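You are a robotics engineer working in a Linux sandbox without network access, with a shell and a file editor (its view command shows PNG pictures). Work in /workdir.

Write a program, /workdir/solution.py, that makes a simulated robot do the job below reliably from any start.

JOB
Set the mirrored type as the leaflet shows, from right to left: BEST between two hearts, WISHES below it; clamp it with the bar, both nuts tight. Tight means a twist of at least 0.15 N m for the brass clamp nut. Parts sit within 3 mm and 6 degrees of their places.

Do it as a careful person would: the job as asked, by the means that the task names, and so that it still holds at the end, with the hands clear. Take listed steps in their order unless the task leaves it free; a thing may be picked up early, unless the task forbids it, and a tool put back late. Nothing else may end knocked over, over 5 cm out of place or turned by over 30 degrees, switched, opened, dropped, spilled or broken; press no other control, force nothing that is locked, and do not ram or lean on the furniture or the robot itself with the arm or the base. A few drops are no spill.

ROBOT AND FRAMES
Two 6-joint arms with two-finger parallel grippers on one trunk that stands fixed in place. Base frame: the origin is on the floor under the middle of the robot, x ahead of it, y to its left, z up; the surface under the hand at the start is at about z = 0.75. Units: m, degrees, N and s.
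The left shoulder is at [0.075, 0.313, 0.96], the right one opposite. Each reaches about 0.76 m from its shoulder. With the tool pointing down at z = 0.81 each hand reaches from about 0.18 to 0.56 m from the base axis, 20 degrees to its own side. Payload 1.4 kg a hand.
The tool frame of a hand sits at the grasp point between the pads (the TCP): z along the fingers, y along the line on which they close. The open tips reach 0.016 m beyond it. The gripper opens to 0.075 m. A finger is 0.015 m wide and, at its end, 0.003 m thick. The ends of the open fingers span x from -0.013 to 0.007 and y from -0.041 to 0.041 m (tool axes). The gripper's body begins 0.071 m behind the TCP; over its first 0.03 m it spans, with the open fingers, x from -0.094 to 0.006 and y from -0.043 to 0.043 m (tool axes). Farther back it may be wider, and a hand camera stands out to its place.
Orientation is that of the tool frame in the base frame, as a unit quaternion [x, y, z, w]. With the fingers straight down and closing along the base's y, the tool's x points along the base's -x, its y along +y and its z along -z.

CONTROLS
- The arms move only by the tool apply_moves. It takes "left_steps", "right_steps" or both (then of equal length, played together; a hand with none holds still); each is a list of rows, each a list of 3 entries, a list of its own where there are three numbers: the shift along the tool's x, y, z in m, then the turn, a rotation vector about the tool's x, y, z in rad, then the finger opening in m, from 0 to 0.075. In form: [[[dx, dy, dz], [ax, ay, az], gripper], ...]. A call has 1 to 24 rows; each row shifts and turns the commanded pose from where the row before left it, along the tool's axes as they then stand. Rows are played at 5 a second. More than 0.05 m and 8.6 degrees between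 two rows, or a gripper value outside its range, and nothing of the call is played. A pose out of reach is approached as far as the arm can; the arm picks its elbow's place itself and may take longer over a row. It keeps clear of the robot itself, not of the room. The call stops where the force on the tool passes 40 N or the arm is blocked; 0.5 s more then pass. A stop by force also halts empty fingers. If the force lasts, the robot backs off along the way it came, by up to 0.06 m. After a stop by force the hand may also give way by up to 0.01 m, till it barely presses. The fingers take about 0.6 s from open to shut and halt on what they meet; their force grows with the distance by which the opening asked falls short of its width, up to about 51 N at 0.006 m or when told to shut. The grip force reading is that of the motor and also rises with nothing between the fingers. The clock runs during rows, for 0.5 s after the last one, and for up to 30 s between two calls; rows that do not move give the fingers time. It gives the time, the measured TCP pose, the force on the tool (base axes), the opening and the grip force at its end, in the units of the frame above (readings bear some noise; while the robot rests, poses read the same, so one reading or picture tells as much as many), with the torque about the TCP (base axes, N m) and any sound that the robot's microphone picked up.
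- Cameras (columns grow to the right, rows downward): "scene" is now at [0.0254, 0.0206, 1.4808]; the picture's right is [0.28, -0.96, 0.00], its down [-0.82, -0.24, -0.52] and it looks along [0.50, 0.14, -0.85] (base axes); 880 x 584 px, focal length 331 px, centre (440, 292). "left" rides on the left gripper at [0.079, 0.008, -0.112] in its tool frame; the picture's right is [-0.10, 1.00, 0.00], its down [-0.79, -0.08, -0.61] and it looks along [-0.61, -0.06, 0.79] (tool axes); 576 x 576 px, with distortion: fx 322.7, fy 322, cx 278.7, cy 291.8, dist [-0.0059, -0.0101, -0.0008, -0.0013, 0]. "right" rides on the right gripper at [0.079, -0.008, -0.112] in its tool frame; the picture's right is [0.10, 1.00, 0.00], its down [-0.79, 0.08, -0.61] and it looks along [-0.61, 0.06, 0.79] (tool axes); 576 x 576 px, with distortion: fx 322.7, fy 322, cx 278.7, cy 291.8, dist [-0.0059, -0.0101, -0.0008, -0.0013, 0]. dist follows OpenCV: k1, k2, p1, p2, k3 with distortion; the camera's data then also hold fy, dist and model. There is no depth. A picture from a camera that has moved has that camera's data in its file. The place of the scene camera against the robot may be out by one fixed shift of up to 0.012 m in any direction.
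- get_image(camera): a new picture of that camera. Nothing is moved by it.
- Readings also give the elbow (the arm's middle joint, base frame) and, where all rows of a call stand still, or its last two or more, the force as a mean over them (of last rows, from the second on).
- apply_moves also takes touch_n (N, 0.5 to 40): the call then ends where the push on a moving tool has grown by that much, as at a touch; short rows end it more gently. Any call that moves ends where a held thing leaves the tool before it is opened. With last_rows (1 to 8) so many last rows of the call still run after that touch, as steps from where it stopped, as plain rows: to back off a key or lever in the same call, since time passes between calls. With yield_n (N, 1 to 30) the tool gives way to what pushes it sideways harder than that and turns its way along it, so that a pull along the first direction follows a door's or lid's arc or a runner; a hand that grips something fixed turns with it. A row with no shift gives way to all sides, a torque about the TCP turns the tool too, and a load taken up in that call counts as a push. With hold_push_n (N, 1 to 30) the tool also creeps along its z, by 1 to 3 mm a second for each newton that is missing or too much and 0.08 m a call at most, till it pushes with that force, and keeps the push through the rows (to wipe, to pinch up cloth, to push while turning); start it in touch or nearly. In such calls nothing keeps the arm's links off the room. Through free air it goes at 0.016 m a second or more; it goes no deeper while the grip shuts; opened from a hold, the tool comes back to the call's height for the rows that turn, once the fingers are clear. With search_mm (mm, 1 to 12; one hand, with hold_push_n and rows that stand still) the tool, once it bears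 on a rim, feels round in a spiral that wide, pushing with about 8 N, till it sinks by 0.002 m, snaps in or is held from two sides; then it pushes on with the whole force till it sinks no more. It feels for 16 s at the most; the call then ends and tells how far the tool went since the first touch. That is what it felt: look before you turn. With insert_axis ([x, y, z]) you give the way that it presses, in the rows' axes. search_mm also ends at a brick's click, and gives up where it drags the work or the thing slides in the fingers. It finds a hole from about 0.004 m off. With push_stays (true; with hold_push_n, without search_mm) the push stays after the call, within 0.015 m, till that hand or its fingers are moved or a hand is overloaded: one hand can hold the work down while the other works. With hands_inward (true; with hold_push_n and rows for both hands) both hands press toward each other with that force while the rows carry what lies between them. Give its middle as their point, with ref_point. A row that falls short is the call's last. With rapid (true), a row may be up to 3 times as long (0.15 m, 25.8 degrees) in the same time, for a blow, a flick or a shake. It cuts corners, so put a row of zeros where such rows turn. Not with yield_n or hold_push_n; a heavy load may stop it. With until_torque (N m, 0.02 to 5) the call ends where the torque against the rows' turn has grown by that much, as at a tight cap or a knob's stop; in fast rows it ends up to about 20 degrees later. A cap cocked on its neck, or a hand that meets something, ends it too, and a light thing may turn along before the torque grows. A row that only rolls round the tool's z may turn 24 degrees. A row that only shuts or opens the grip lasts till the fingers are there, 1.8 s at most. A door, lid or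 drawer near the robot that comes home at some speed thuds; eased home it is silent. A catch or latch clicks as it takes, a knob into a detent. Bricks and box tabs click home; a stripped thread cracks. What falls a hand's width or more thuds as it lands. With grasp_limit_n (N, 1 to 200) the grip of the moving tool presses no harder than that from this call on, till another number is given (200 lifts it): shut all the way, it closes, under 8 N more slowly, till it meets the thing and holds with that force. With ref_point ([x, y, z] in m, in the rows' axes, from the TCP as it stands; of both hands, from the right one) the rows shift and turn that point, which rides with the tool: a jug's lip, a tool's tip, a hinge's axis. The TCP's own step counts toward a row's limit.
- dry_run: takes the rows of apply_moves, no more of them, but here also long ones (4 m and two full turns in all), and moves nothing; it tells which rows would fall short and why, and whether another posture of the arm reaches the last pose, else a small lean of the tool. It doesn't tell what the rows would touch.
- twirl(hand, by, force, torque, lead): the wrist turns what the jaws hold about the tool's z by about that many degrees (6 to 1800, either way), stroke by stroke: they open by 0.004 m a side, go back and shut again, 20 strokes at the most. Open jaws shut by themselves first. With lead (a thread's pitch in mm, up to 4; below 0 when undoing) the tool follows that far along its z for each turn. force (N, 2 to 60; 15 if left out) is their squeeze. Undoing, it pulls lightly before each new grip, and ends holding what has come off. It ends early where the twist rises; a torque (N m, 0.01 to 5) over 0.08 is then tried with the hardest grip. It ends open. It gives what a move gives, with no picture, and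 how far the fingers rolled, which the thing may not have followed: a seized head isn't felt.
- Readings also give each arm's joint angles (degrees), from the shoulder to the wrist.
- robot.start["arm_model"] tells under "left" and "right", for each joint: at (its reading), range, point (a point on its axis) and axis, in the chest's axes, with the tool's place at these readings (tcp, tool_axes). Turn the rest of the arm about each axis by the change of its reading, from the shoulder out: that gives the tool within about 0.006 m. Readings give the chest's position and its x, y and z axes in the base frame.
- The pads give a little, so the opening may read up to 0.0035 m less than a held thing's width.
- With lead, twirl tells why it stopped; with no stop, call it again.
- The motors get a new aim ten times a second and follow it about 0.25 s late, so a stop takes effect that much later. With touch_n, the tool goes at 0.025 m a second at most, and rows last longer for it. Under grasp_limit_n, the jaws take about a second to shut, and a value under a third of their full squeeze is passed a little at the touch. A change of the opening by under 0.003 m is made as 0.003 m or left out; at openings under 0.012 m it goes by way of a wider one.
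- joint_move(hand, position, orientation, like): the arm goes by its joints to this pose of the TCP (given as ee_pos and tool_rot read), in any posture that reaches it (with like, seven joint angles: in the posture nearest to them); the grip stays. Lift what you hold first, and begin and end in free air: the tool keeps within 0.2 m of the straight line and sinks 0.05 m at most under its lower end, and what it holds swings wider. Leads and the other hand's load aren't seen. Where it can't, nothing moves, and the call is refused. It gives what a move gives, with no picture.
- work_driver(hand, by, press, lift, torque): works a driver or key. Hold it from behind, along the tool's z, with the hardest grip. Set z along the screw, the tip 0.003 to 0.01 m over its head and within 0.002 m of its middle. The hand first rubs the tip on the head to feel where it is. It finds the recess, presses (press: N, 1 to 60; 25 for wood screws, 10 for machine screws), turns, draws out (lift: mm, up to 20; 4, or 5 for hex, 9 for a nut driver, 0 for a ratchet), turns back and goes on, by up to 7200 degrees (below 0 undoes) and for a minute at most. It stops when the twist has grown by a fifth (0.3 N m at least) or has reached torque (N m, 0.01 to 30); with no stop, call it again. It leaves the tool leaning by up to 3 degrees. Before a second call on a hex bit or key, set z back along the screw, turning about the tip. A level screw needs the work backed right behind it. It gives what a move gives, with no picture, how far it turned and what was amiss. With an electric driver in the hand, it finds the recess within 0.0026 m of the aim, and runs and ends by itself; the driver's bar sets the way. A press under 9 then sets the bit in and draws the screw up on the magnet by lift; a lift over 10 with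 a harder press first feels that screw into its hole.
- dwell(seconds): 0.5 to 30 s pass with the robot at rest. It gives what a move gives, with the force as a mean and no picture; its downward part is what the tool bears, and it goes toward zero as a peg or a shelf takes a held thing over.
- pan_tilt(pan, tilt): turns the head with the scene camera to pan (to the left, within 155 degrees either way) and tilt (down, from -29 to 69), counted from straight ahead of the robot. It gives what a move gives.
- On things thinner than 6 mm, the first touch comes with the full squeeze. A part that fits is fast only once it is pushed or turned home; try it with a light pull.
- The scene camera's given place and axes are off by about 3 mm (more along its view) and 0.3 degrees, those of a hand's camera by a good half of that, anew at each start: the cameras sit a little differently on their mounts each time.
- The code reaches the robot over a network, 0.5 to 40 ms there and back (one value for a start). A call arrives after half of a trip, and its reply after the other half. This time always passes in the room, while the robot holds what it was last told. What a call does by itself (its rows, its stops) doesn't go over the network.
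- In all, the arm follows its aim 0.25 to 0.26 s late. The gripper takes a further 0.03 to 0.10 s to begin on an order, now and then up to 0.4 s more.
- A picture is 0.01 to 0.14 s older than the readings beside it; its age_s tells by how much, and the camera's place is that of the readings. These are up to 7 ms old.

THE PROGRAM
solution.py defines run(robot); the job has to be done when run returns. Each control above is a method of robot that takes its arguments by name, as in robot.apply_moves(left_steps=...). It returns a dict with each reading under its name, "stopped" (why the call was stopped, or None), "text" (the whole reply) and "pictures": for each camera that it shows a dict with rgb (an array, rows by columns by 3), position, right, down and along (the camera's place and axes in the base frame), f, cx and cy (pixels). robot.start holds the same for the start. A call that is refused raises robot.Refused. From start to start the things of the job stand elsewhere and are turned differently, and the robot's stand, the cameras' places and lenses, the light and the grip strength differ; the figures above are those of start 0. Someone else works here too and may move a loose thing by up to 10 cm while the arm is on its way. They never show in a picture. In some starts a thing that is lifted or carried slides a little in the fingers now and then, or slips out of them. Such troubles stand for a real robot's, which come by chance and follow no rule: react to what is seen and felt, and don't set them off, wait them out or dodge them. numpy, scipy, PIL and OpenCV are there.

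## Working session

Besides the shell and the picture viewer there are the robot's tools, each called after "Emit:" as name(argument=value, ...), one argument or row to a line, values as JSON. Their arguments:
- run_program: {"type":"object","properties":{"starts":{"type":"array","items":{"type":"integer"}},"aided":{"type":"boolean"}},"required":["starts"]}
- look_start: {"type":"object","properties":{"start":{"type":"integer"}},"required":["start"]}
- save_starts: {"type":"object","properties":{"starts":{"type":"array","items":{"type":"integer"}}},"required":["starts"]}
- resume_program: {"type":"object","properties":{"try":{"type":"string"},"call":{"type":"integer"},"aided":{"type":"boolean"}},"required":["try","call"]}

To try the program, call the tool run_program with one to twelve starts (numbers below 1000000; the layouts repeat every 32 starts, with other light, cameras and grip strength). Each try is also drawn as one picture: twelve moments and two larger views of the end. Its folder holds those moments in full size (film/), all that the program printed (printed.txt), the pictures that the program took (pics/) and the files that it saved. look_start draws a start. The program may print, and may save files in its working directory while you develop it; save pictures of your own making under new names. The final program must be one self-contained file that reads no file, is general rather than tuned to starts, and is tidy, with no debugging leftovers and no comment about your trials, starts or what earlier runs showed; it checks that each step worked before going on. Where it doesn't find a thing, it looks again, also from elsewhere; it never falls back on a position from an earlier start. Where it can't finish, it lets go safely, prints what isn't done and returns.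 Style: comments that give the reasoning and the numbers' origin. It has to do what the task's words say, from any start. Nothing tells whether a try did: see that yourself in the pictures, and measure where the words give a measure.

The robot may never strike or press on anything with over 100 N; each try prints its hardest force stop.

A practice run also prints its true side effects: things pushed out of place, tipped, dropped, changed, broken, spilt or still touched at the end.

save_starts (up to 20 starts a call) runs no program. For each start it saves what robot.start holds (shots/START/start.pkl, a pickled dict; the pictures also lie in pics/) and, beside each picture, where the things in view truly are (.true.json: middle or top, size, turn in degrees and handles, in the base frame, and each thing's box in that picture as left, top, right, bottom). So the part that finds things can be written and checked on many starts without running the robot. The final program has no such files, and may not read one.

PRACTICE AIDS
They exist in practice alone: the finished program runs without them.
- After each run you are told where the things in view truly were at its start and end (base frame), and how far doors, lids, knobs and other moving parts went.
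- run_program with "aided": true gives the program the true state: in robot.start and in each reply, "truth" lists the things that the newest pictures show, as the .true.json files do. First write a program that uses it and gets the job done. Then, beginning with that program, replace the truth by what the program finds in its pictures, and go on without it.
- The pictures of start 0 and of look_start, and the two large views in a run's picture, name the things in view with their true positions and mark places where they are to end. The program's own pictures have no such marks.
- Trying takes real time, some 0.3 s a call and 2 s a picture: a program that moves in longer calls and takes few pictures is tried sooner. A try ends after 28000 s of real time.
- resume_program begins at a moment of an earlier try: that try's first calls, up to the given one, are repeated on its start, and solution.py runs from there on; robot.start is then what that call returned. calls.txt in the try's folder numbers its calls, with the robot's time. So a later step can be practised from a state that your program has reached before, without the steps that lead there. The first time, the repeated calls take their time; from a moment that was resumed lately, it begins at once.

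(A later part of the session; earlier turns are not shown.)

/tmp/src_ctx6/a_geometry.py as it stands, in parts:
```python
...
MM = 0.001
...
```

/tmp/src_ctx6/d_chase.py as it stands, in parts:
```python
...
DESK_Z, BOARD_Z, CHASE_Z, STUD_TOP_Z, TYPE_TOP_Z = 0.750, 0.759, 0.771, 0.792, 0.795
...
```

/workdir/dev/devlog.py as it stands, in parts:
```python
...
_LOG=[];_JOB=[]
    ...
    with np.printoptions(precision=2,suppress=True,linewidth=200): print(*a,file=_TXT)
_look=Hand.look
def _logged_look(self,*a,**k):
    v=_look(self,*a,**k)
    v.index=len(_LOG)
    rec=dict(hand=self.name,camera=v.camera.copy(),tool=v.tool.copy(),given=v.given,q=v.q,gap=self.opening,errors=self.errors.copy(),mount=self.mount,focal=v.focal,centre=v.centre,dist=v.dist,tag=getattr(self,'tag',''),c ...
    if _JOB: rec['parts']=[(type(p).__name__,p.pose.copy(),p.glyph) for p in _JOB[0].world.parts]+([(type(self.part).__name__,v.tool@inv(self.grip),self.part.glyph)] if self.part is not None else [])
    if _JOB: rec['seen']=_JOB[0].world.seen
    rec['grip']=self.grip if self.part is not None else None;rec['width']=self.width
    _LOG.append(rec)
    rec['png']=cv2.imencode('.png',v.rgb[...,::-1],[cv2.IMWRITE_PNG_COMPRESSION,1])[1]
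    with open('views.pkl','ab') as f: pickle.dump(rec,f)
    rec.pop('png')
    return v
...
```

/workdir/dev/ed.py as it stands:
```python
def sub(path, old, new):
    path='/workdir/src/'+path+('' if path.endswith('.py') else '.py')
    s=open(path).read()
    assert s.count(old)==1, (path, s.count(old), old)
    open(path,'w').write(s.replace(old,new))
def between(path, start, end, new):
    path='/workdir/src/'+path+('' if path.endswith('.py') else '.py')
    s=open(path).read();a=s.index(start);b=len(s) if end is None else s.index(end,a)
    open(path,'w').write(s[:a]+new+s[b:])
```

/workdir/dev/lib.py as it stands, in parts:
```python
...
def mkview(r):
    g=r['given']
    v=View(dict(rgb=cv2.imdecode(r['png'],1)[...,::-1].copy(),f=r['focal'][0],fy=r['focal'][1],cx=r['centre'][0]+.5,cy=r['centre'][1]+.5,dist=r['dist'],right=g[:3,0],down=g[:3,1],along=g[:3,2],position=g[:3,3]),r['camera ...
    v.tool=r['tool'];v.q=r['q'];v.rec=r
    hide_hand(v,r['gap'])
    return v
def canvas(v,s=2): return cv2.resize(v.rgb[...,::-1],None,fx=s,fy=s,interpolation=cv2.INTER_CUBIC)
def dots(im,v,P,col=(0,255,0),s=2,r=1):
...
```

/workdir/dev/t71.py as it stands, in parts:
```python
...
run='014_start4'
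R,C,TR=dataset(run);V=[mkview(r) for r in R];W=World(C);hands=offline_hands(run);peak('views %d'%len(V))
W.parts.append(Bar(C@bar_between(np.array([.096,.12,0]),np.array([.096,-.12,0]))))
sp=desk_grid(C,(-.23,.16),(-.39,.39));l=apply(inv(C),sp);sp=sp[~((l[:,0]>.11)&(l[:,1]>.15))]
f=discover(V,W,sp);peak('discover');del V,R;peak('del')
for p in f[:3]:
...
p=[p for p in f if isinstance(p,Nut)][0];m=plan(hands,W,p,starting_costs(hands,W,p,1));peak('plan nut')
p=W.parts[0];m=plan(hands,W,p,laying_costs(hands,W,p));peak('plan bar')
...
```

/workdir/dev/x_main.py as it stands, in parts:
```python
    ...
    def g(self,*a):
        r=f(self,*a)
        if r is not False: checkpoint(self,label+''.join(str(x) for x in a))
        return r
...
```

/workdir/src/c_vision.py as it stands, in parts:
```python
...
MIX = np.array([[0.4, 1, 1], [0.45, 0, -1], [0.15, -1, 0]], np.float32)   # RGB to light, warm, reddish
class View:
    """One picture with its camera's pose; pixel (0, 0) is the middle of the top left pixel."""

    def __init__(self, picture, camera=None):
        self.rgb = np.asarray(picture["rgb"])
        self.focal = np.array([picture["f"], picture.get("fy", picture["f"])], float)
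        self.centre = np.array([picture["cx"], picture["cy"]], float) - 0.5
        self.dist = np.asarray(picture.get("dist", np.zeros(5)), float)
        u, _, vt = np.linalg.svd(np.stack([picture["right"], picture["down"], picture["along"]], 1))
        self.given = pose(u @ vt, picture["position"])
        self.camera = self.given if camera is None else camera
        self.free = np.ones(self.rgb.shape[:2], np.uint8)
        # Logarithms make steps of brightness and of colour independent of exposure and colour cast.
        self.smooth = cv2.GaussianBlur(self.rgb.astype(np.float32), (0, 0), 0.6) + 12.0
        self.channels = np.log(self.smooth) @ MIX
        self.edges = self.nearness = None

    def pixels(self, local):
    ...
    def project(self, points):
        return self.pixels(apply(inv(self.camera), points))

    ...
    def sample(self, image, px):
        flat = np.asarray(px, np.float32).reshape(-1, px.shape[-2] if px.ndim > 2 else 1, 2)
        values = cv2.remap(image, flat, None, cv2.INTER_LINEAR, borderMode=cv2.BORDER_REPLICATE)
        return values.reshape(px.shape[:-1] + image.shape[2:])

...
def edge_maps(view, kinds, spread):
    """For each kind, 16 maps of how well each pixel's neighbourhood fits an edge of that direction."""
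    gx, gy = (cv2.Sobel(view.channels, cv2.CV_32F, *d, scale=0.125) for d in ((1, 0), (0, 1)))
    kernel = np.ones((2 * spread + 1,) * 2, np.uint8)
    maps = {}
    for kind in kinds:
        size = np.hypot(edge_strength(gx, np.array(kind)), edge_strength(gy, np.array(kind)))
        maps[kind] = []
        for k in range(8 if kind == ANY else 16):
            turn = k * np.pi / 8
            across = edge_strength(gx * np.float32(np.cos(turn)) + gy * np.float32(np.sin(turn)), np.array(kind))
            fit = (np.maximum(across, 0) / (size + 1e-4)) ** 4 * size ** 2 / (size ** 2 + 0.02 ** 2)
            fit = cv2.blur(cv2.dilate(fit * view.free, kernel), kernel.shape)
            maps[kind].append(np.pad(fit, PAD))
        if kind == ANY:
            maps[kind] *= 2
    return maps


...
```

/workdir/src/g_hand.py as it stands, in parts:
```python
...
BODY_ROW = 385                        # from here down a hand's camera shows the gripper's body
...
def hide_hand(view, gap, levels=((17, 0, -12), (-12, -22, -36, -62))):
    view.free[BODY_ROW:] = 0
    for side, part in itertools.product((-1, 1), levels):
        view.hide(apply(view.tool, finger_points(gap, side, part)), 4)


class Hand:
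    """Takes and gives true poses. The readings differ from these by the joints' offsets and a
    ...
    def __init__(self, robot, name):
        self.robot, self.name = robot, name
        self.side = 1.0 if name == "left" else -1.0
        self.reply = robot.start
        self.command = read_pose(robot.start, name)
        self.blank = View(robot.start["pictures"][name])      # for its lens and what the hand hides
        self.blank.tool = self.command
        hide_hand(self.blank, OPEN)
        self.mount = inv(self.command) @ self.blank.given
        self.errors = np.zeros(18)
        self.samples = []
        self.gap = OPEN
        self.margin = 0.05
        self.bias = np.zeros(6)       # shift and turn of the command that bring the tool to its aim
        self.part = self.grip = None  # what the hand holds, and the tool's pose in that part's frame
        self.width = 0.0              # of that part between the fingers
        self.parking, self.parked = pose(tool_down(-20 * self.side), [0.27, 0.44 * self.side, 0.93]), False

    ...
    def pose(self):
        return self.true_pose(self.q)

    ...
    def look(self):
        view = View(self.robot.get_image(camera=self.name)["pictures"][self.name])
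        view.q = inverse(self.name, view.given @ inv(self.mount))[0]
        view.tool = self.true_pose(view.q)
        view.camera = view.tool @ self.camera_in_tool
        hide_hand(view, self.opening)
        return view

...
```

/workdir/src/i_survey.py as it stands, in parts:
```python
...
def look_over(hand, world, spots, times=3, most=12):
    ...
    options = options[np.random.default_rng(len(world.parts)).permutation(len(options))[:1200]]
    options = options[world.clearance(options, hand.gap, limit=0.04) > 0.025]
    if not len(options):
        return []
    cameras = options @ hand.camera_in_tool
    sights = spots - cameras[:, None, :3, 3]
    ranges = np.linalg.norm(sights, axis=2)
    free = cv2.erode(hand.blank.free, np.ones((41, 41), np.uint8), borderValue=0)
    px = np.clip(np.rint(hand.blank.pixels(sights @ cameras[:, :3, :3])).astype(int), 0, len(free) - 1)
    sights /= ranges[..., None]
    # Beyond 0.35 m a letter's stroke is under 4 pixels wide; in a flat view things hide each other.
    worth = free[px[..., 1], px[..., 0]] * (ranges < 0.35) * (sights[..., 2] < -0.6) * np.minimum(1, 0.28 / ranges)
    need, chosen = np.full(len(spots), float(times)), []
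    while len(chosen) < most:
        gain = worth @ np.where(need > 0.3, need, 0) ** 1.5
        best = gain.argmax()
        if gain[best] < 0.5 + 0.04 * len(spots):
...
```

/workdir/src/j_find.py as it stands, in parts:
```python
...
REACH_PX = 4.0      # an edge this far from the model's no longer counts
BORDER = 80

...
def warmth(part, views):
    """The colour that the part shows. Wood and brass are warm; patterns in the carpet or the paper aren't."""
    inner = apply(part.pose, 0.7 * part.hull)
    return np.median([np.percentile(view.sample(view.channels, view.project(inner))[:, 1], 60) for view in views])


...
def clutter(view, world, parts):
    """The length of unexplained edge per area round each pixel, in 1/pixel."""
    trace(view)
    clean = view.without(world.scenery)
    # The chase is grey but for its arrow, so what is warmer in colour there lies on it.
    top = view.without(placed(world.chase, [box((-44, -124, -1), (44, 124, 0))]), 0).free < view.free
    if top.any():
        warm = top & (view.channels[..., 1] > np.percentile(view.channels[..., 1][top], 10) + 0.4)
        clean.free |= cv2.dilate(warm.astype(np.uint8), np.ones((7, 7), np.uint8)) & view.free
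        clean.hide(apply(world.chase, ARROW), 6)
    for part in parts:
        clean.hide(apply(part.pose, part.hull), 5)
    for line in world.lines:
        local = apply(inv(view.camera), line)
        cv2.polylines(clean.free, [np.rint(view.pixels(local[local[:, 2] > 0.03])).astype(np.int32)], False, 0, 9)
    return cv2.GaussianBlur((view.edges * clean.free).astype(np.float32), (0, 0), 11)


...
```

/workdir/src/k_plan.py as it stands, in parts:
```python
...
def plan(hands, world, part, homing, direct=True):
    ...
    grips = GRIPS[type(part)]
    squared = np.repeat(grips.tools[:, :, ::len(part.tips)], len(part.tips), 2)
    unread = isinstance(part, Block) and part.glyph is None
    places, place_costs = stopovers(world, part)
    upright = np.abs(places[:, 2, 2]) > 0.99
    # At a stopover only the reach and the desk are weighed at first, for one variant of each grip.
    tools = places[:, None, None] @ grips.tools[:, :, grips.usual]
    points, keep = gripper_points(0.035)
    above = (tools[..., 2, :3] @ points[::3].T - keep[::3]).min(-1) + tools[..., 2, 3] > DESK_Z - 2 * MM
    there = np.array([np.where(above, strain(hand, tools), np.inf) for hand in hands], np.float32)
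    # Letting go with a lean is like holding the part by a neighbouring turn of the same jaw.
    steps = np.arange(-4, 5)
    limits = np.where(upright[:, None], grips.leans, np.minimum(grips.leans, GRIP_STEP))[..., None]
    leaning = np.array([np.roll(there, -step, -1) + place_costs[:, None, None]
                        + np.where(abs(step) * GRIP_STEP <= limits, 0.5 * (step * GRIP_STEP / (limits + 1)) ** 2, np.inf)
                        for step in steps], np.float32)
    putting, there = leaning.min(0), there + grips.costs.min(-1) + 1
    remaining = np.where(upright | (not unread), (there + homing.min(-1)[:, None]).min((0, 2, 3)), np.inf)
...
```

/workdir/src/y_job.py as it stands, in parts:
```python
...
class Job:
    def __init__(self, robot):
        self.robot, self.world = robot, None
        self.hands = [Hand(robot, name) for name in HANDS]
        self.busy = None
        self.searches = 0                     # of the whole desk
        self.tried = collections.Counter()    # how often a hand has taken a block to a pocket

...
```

```bash
cd /workdir/dev; cp -r ../src /tmp/src_ctx7a; python3 - <<'E'
from ed import *
sub('c_vision','''    def __init__(self, picture, camera=None):
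        self.rgb = np.asarray(picture["rgb"])
''','''    def __init__(self, picture, rows=None):
        rgb = np.asarray(picture["rgb"])[:rows]
''')
sub('c_vision','''        self.given = pose(u @ vt, picture["position"])
        self.camera = self.given if camera is None else camera
        self.free = np.ones(self.rgb.shape[:2], np.uint8)
        # Logarithms make steps of brightness and of colour independent of exposure and colour cast.
        self.smooth = cv2.GaussianBlur(self.rgb.astype(np.float32), (0, 0), 0.6) + 12.0
        self.channels = np.log(self.smooth) @ MIX
        self.edges = self.nearness = None
''','''        self.camera = self.given = pose(u @ vt, picture["position"])
        self.free = np.ones(rgb.shape[:2], np.uint8)
        self.smooth = cv2.GaussianBlur(rgb.astype(np.float32), (0, 0), 0.6) + np.float32(12)
        self.edges = self.nearness = None

    @property
    def channels(self):
        """Logarithms make steps of brightness and of colour independent of exposure and colour cast."""
        return np.log(self.smooth) @ MIX
''')
sub('c_vision','''    gx, gy = (cv2.Sobel(view.channels, cv2.CV_32F, *d, scale=0.125) for d in ((1, 0), (0, 1)))
    kernel''','''    gx, gy = (cv2.Sobel(view.channels, cv2.CV_32F, *d, scale=0.125) for d in ((1, 0), (0, 1)))
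    kernel''')
sub('g_hand','''    view.free[BODY_ROW:] = 0
''','')
sub('g_hand','View(robot.start["pictures"][name])  ','View(robot.start["pictures"][name], BODY_ROW)  ')
sub('g_hand','["pictures"][self.name])','["pictures"][self.name], BODY_ROW)')
sub('l_handle','''    view.free[BODY_ROW:] = 0
''','')
sub('i_survey',"0, len(free) - 1)","0, np.array(free.shape[::-1]) - 1)")
sub('j_find','''    return np.median([np.percentile(view.sample(view.channels, view.project(inner))[:, 1], 60) for view in views])''',
'''    return np.median([np.percentile(np.log(view.sample(view.smooth, view.project(inner))) @ MIX[:, 1], 60) for view in views])''')
sub('j_find','''        warm = top & (view.channels[..., 1] > np.percentile(view.channels[..., 1][top], 10) + 0.4)
        clean.free |= cv2.dilate(warm.astype(np.uint8), np.ones((7, 7), np.uint8)) & view.free
''','''        warm = np.log(view.smooth[top]) @ MIX[:, 1]
        top[top] = warm > np.percentile(warm, 10) + 0.4
        clean.free |= cv2.dilate(top.astype(np.uint8), np.ones((7, 7), np.uint8)) & view.free
''')
sub('j_find','BORDER = 80','BORDER = 50         # pixels round the maps, so that a shifted model may hang over')
sub('k_plan','''    above = (tools[..., 2, :3] @ points[::3].T - keep[::3]).min(-1) + tools[..., 2, 3] > DESK_Z - 2 * MM
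''','''    above = np.array([(T[..., 2, :3] @ points[::3].T - keep[::3]).min(-1) + T[..., 2, 3] > DESK_Z - 2 * MM for T in tools])
''')
s=open('devlog.py').read()
s=s.replace("_look=Hand.look\n","_look=Hand.look\n_vinit=View.__init__;_RGB=[None]\ndef _vi(self,p,*a): _vinit(self,p,*a);_RGB[0]=np.asarray(p['rgb'])\nView.__init__=_vi\n").replace("v.rgb[...,::-1]","_RGB[0][:400,:,::-1]").replace("    _LOG.append(rec)\n","    _LOG.append(None)\n")
open('devlog.py','w').write(s)
s=open('lib.py').read()
s=s.replace("v=View(dict(rgb=cv2.imdecode(r['png'],1)[...,::-1].copy(),","rgb=cv2.imdecode(r['png'],1)[...,::-1].copy()\n    v=View(dict(rgb=rgb,").replace("position=g[:3,3]),r['camera'])","position=g[:3,3]),BODY_ROW);v.camera=r['camera'];v.rgb=rgb[:400]")
open('lib.py','w').write(s)
E
sed -i 's/R,C,TR=dataset(run);V=\[mkview(r) for r in R\];/R,C,TR=dataset(run);V=[mkview(r) for r in R];del R;[v.__dict__.pop(k) for v in V for k in ("rgb","rec")];/; s/del V,R;/del V;/' t71.py; python3 t71.py; python3 t56.py 4 3; cat t60.py | head -30
```

```text
rss 86
views 22 now 72 peak 99 MB; rss 188 max 188
discover now 135 peak 211 MB; rss 296 max 341
del now 9 peak 135 MB; rss 233 max 341
plan block now 10 peak 71 MB; rss 233 max 341
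plan block now 10 peak 71 MB; rss 233 max 341
plan block now 10 peak 71 MB; rss 233 max 341
plan nut now 10 peak 18 MB; rss 233 max 341
plan bar now 9 peak 13 MB; rss 233 max 341
look_over now 9 peak 41 MB; rss 234 max 341
014_start4 [0.51 0.04] 17 false [] missed [] 5.4s 0.19s r3.0r1.9(58) r3.8l2.3(73) l2.1(63) l2.1(15) l1.9(53) l3.5l1.4(12) l1.9(63) l3.2r1.6(48) r2.6r1.6(48) r2.6l1.8(53) l4.4r3.1l1.8(53) r2.6l1.5(12)
014_start3 [0.51 0.04] 17 false [] missed [] 5.6s 0.19s fetchT3.8 l2.7r1.7(49) r2.4(59) l2.5(73) l2.4(15) l3.1l1.6(11) r2.4l1.4(11) l2.5r1.3(39) r1.3(64) r1.6(49) r1.7(49) l2.7l1.9(54) r2.5l1.5(11)
from lib import *
# held views: truth vs prior grip
def held(run):
    R=load_views(run);C=pickle.load(open(f'/workdir/runs/{run}/C.pkl','rb'))['C']
    off=np.append(C[:2,3]-CH[np.argmin(np.linalg.norm(CH-C[:2,3],axis=1))],0)
    out=[];g=-1
    for i,r in enumerate(R):
        if r['grip'] is None: continue
        if R[i-1]['grip'] is None: g+=1
        kind,T,glyph=r['parts'][-1]
        c=apply(T,[0,-BAR_GRIP*MM,0]) if kind=='Bar' else T[:3,3]
        ts=[t for t in r['truth'] or [] if 'centre' in t and {'Block':'block','Nut':'nut','Bar':'bar'}[kind] in t['name']]
        t=min(ts,key=lambda t:np.linalg.norm(t['centre']+off-c),default=None)
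        if t is not None and np.linalg.norm(t['centre']+off-c)>.02: t=None
        out.append(dict(run=run,i=i,g=g,first=R[i-1]['grip'] is None,r=r,kind=kind,T=T,glyph=glyph,t=t,p=None if t is None else t['centre']+off))
    return out
if __name__=='__main__':
    H=[h for s in (0,1,2,3,7,9,10,14) for h in held('027_start%d'%s)]
    pickle.dump(H,open('/tmp/held.pkl','wb'))
    print(len(H),sum(h['t'] is not None for h in H));print(H[0]['t'])
    E=[]
    for h in H:
        if h['first'] and h['t'] is not None and h['kind']!='Bar':
            T=h['T'];tool=h['r']['tool']
            e=(h['p']-T[:3,3])@tool[:3,:3]*1000
            tilt=np.degrees(np.arccos(T[2,2]));tt=h['t']['tilt']
            if h['kind']=='Nut': tilt,tt=min(tilt,180-tilt),min(tt,180-tt)
            E.append([*e,tt-tilt,h['kind']=='Nut'])
    E=np.array(E)
    for k in (0,1):
```

```bash
cd /workdir && wc -l src/*.py && cat src/g_hand.py
```

```text
   143 src/a_geometry.py
    73 src/b_shapes.py
   228 src/c_vision.py
    39 src/d_chase.py
   151 src/e_parts.py
    57 src/f_world.py
   259 src/g_hand.py
    57 src/h_setup.py
    41 src/i_survey.py
   247 src/j_find.py
   161 src/k_plan.py
   143 src/l_handle.py
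   194 src/m_type.py
   102 src/n_bar.py
   155 src/o_nuts.py
   306 src/y_job.py
    15 src/z_run.py
  2371 total
# ---------------------------------------------------------------- one arm with its hand and camera

OPEN = 0.075
ROW_SHIFT, ROW_TURN = 0.045, 8.0      # a little under what a row may hold
CALL_ROWS = 24
BODY_ROW = 385                        # from here down a hand's camera shows the gripper's body
TRAVEL_MARGIN = 0.012                 # a moving arm lags and cuts corners by about a centimetre
FIRST_JOINT_LAG = np.radians(0.12)    # how far it stops short, from its readings
JOINT_SPRINGS = np.array([80, 80, 80, 10, 10, 10.0])      # N m a radian: force readings over the joints' lag
# dry_run refuses poses in which the hand's outermost points come nearer to the chest than this.
CHEST_FRONT, CHEST_HALF = 0.14, 0.40
BULK = np.array([(104, 0, -128), (92, 0, -105), (-94, 45, -55), (-94, -45, -55), (-44, 45, -130), (-44, -45, -130),
                 (-80, 0, -195), (-8, 0, -195)]) * MM


def nudge(x):
    return pose(rotation(x[3:6]), x[:3])


def hide_hand(view, gap, levels=((17, 0, -12), (-12, -22, -36, -62))):
    for side, part in itertools.product((-1, 1), levels):
        view.hide(apply(view.tool, finger_points(gap, side, part)), 4)


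class Hand:
    """Takes and gives true poses. The readings differ from these by the joints' offsets and a
    shift of the arm's base, which are fitted to pictures of the chase."""

    # Expected sizes: offsets of the six joints, the base's shift and turn, the camera's on its mount.
    ERROR_SIGMA = np.concatenate([np.radians([0.8, 0.8, 0.8, 4, 4, 4]), loose(15, 0.7), loose(1.2, 0.2)])

    def __init__(self, robot, name):
        self.robot, self.name = robot, name
        self.side = 1.0 if name == "left" else -1.0
        self.reply = robot.start
        self.command = read_pose(robot.start, name)
        self.blank = View(robot.start["pictures"][name], BODY_ROW)      # for its lens and what the hand hides
        self.blank.tool = self.command
        hide_hand(self.blank, OPEN)
        self.mount = inv(self.command) @ self.blank.given
        self.errors = np.zeros(18)
        self.samples = []
        self.gap = OPEN
        self.margin = 0.05
        self.bias = np.zeros(6)       # shift and turn of the command that bring the tool to its aim
        self.part = self.grip = None  # what the hand holds, and the tool's pose in that part's frame
        self.width = 0.0              # of that part between the fingers
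        self.parking, self.parked = pose(tool_down(-20 * self.side), [0.27, 0.44 * self.side, 0.93]), False

    # ---- true poses and readings

    def base(self, errors):
        origin = pose(pos=ARM_BASE[self.name])
        return origin @ nudge(errors[6:12]) @ inv(origin)

    def true_pose(self, q, errors=None):
        errors = self.errors if errors is None else errors
        return self.base(errors) @ forward(self.name, q + errors[:6])

    def joints(self, T):
        """The readings that put the tool at true poses (..., 4, 4), and the room to the arm's limits."""
        q, room = inverse(self.name, inv(self.base(self.errors)) @ T)
        q = q - self.errors[:6]
        return q, np.minimum(room, np.degrees(np.minimum(q - JOINT_LOW, JOINT_HIGH - q).min(-1)))

    def room(self, T):
        """Also to the robot's own body, for which 3 mm count as a degree."""
        points = BULK @ np.swapaxes(T[..., :3, :3], -1, -2) + T[..., None, :3, 3]
        ahead = np.maximum(points[..., 0] - CHEST_FRONT, np.abs(points[..., 1]) - CHEST_HALF).min(-1)
        return np.minimum(self.joints(T)[1], ahead / (3 * MM))

    @property
    def q(self):
        return inverse(self.name, read_pose(self.reply, self.name))[0]

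    @property
    def pose(self):
        return self.true_pose(self.q)

    @property
    def aim(self):
        """The true pose that is commanded."""
        return self.true_pose(inverse(self.name, self.command)[0])

    @property
    def camera_in_tool(self):
        return self.mount @ nudge(self.errors[12:])

    @property
    def opening(self):
        return self.reply[self.name + "_finger_gap"]

    @property
    def holding(self):
        return self.part is not None and abs(self.opening - self.width) < 5 * MM

    def look(self):
        view = View(self.robot.get_image(camera=self.name)["pictures"][self.name], BODY_ROW)
        view.q = inverse(self.name, view.given @ inv(self.mount))[0]
        view.tool = self.true_pose(view.q)
        view.camera = view.tool @ self.camera_in_tool
        hide_hand(view, self.opening)
        return view

    def learn(self, view, seen, chase):
        """Refits the errors, given that the chase showed at the pose seen in this view."""
        self.samples.append((view.q, inv(view.camera) @ seen))

        def misses(errors):
            mount, out = self.mount @ nudge(errors[12:]), []
            for q, local in self.samples:
                off = inv(chase) @ self.true_pose(q, errors) @ mount @ local
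                # The joints' play leaves about 1 mm and 0.25 degrees that no fixed error explains.
                out.append(np.concatenate([off[:3, 3] / MM, cv2.Rodrigues(off[:3, :3])[0].ravel() / np.radians(0.25)]))
            return np.array(out)

        for _ in range(3):
            miss = misses(self.errors)
            jacobian = np.stack([(misses(self.errors + 1e-5 * d) - miss).ravel() / 1e-5 for d in np.eye(18)], 1)
            weight = np.repeat(1 / (1 + (miss ** 2).mean(1) / 4), 6) if len(miss) > 3 else np.ones(miss.size)
            self.errors = self.errors - np.linalg.solve(
                (jacobian.T * weight) @ jacobian + np.diag(self.ERROR_SIGMA ** -2),
                (jacobian.T * weight) @ miss.ravel() + self.errors / self.ERROR_SIGMA ** 2)

    # ---- moving

    def line(self, start, end, shift=ROW_SHIFT, turn=ROW_TURN):
        """The joints' readings along a straight way, one set a row."""
        count = int(max(1, np.ceil(distance(start, end) / shift), np.ceil(angle(start, end) / turn)))
        return list(self.joints(np.array([between(start, end, (k + 1) / count) for k in range(count)]))[0])

    def swing(self, a, b):
        """Rows in which each joint turns evenly from readings a to b, which never leaves the reach."""
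        poses = [forward(self.name, a + (b - a) * k / 8) for k in range(9)]
        steps = list(zip(poses, poses[1:]))
        count = max(8 * max(max(distance(*s) / ROW_SHIFT, angle(*s) / ROW_TURN) for s in steps),
                    np.degrees(np.abs(b - a)[:4]).max() / ROW_TURN)
        count = int(np.ceil(count - 1e-3))
        return [a + (b - a) * (k + 1) / count for k in range(count)]

    def play(self, path, gap=None):
        """Plays joint readings as rows; a plain number among them is a row that only sets the opening.
        A stop is a failure."""
        self.gap, self.parked = self.gap if gap is None else gap, False
        steps, last = [], self.command
        for item in path if len(path) else [self.gap]:
            if np.isscalar(item):
                self.gap = item
                steps.append((None, item))
                continue
            T = forward(self.name, item)
            count = int(max(1, np.ceil(distance(last, T) / 0.049), np.ceil(angle(last, T) / 8.4)))
            steps += [(between(last, T, (k + 1) / count), self.gap) for k in range(count)]
            last = T
        for first in range(0, len(steps), CALL_ROWS):
            rows, command = [], self.command
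            for T, opening in steps[first:first + CALL_ROWS]:
                # Rows are rounded here, so that the command that is kept is the one that is played.
                step = np.eye(4) if T is None else inv(command) @ T
                shift, turn = step[:3, 3].round(4), rotvec(step[:3, :3]).round(3)
                rows.append([shift.tolist(), turn.tolist(), float(opening)])
                command = command @ pose(rotation(turn), shift)
            self.reply = self.robot.apply_moves(**{self.name + "_steps": rows})
            self.command = command
            if self.reply["stopped"] or "out of reach" in self.reply["text"]:
                why = self.reply["stopped"] or "a pose was out of its reach"
                dbg('   STOP', why, self.reply[self.name + '_ft_torque'])
                self.resync()
                # A part that has just been let go may still be reported as leaving the fingers.
                if "left the tool" in why and self.part is None and self.gap > 0:
                    ahead = [q for q in path if not np.isscalar(q)]
                    return self.play(ahead[np.argmin([np.abs(q - self.q).max() for q in ahead]):] if ahead else [])
                raise Failure(f"the {self.name} hand was stopped: {why}")

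    def resync(self):
        """After a stop of either arm the robot's command isn't known; this sets it to where the tool is."""
        self.command = read_pose(self.reply, self.name)
        try:
            self.reply = self.robot.joint_move(hand=self.name, position=list(self.reply[self.name + "_ee_pos"]),
                                               orientation=list(self.reply[self.name + "_tool_rot"]),
                                               like=list(self.reply[self.name + "_joint angles"]))
        except self.robot.Refused:
            pass

    def go(self, T, gap=None, shift=ROW_SHIFT):
        self.play(self.line(self.aim, T, shift), gap)

    def biased(self, T):
        return pose(rotation(self.bias[3:]) @ T[:3, :3], T[:3, 3] + self.bias[:3])

    def steer(self, T, gap=None, shift=0.01, by_way_of=()):
        """Goes to T in free air and learns the bias of the command. Weight and friction leave the
        tool up to a centimetre off, by much the same in steps of one direction. Returns how far
        over T the tool has come to rest."""
        stops = [self.aim] + [self.biased(stop) for stop in (*by_way_of, T)]
        path = [q for a, b in zip(stops, stops[1:]) for q in self.line(a, b, shift)]
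        if by_way_of:
            path.insert(0, gap)
        else:      # the first joint hardly moves on the way down, so it is led by its friction's angle
            path[-1][0] += FIRST_JOINT_LAG * np.tanh((self.joints(T)[0][0] - self.q[0]) / np.radians(0.1))
        self.play(path, gap)
        now = self.pose
        self.bias = self.bias + 0.7 * np.concatenate([T[:3, 3] - now[:3, 3], rotvec(T[:3, :3] @ now[:3, :3].T)])
        return now[2, 3] - T[2, 3]

    def bearing(self, T, point, force):
        """The command with which the tool stays at T while it presses with this force at this point."""
        q = self.joints(self.biased(T))[0]
        frames = joint_frames(self.name, q + self.errors[:6])
        torques = [(frame[:3, :3] @ axis) @ np.cross(point - frame[:3, 3], force) for frame, axis in zip(frames, JOINT_AXES)]
        return q + torques / JOINT_SPRINGS

    def raised(self, T, by, ahead):
        """Higher up and farther ahead, but drawn in toward the shoulder as far as the reach asks for."""
        inward = unit((ARM_BASE[self.name] - T[:3, 3]) * [1, 1, 0])
        ahead = np.clip(ahead - T[0, 3], 0, 0.1)
        options = np.array([shifted(T, by * (EZ + pull * inward) + ahead * EX) for pull in (0.0, 0.2, 0.5, 1.0)])
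        return options[np.argmax(np.minimum(self.room(options), 8))]

    def route(self, T, world, gap):
        """The lowest way to T that keeps the margin, or else the one that comes nearest to it."""
        start, best = self.aim, (-np.inf, None)
        carried = None if self.part is None else apply(inv(self.grip), self.part.hull)
        low = min(start[2, 3], T[2, 3])
        for rise, ahead in itertools.product((0.0, 0.025, 0.05, 0.08, 0.12), (0.0, 0.36)):
            ends = [self.raised(end, max(0.0, rise - 0.7 * (end[2, 3] - low)), ahead) for end in (start, T)]
            stops = self.joints(np.array([start] + ends + [T]))[0]
            fine = np.concatenate([np.linspace(a, b, 2 + int(np.degrees(np.abs(b - a) * [3, 3, 3, 2, 2, 1]).max() / 5))
                                   for a, b in zip(stops, stops[1:])])
            tools = np.array([self.true_pose(q) for q in fine])
            spare = world.clearance(tools, gap, carried=carried, limit=self.margin + 0.01)
            # Near its ends the way can't have more room than the ends themselves.
            steps = [np.linalg.norm(tools[:, :3, 3] - end[:3, 3], axis=1) for end in (start, T)]
            wanted = np.minimum(self.margin, np.minimum(spare[0] + 0.2 * steps[0], spare[-1] + 0.2 * steps[1]) - 2 * MM)
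            room = self.room(np.concatenate([tools, ends]))
            merit = min(0.0, (spare - wanted).min(), (room.min() - min(4, room[0] - 0.5, self.room(T) - 0.5)) * MM)
            if merit > best[0]:
                best = merit, [q for a, b in zip(stops, stops[1:]) for q in self.swing(a, b)]
            if best[0] == 0:
                break
        if best[0] < -0.6 * self.margin:
            raise Failure(f"there is no free way for the {self.name} hand")
        return best[1]

    def travel(self, T, world, gap=None):
        wide = self.opening if self.part is not None else max(self.gap, self.gap if gap is None else gap)
        self.bias = np.zeros(6)
        self.play(self.route(T, world, wide), gap)

    def park(self, world):
        if not self.parked:
            self.travel(self.parking, world)
            self.parked = True

    def viewpoint(self, target, R, away, lead=25.0):
        """The tool pose at which the camera sees the target from that far, lead degrees off the
        fingers' line; about 25 puts it in the free part of the picture, above the fingertips."""
        sight = R @ np.array([-np.sin(np.radians(lead)), 0.0, np.cos(np.radians(lead))])
        return pose(R, target - away * sight - R @ self.mount[:3, 3])
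```

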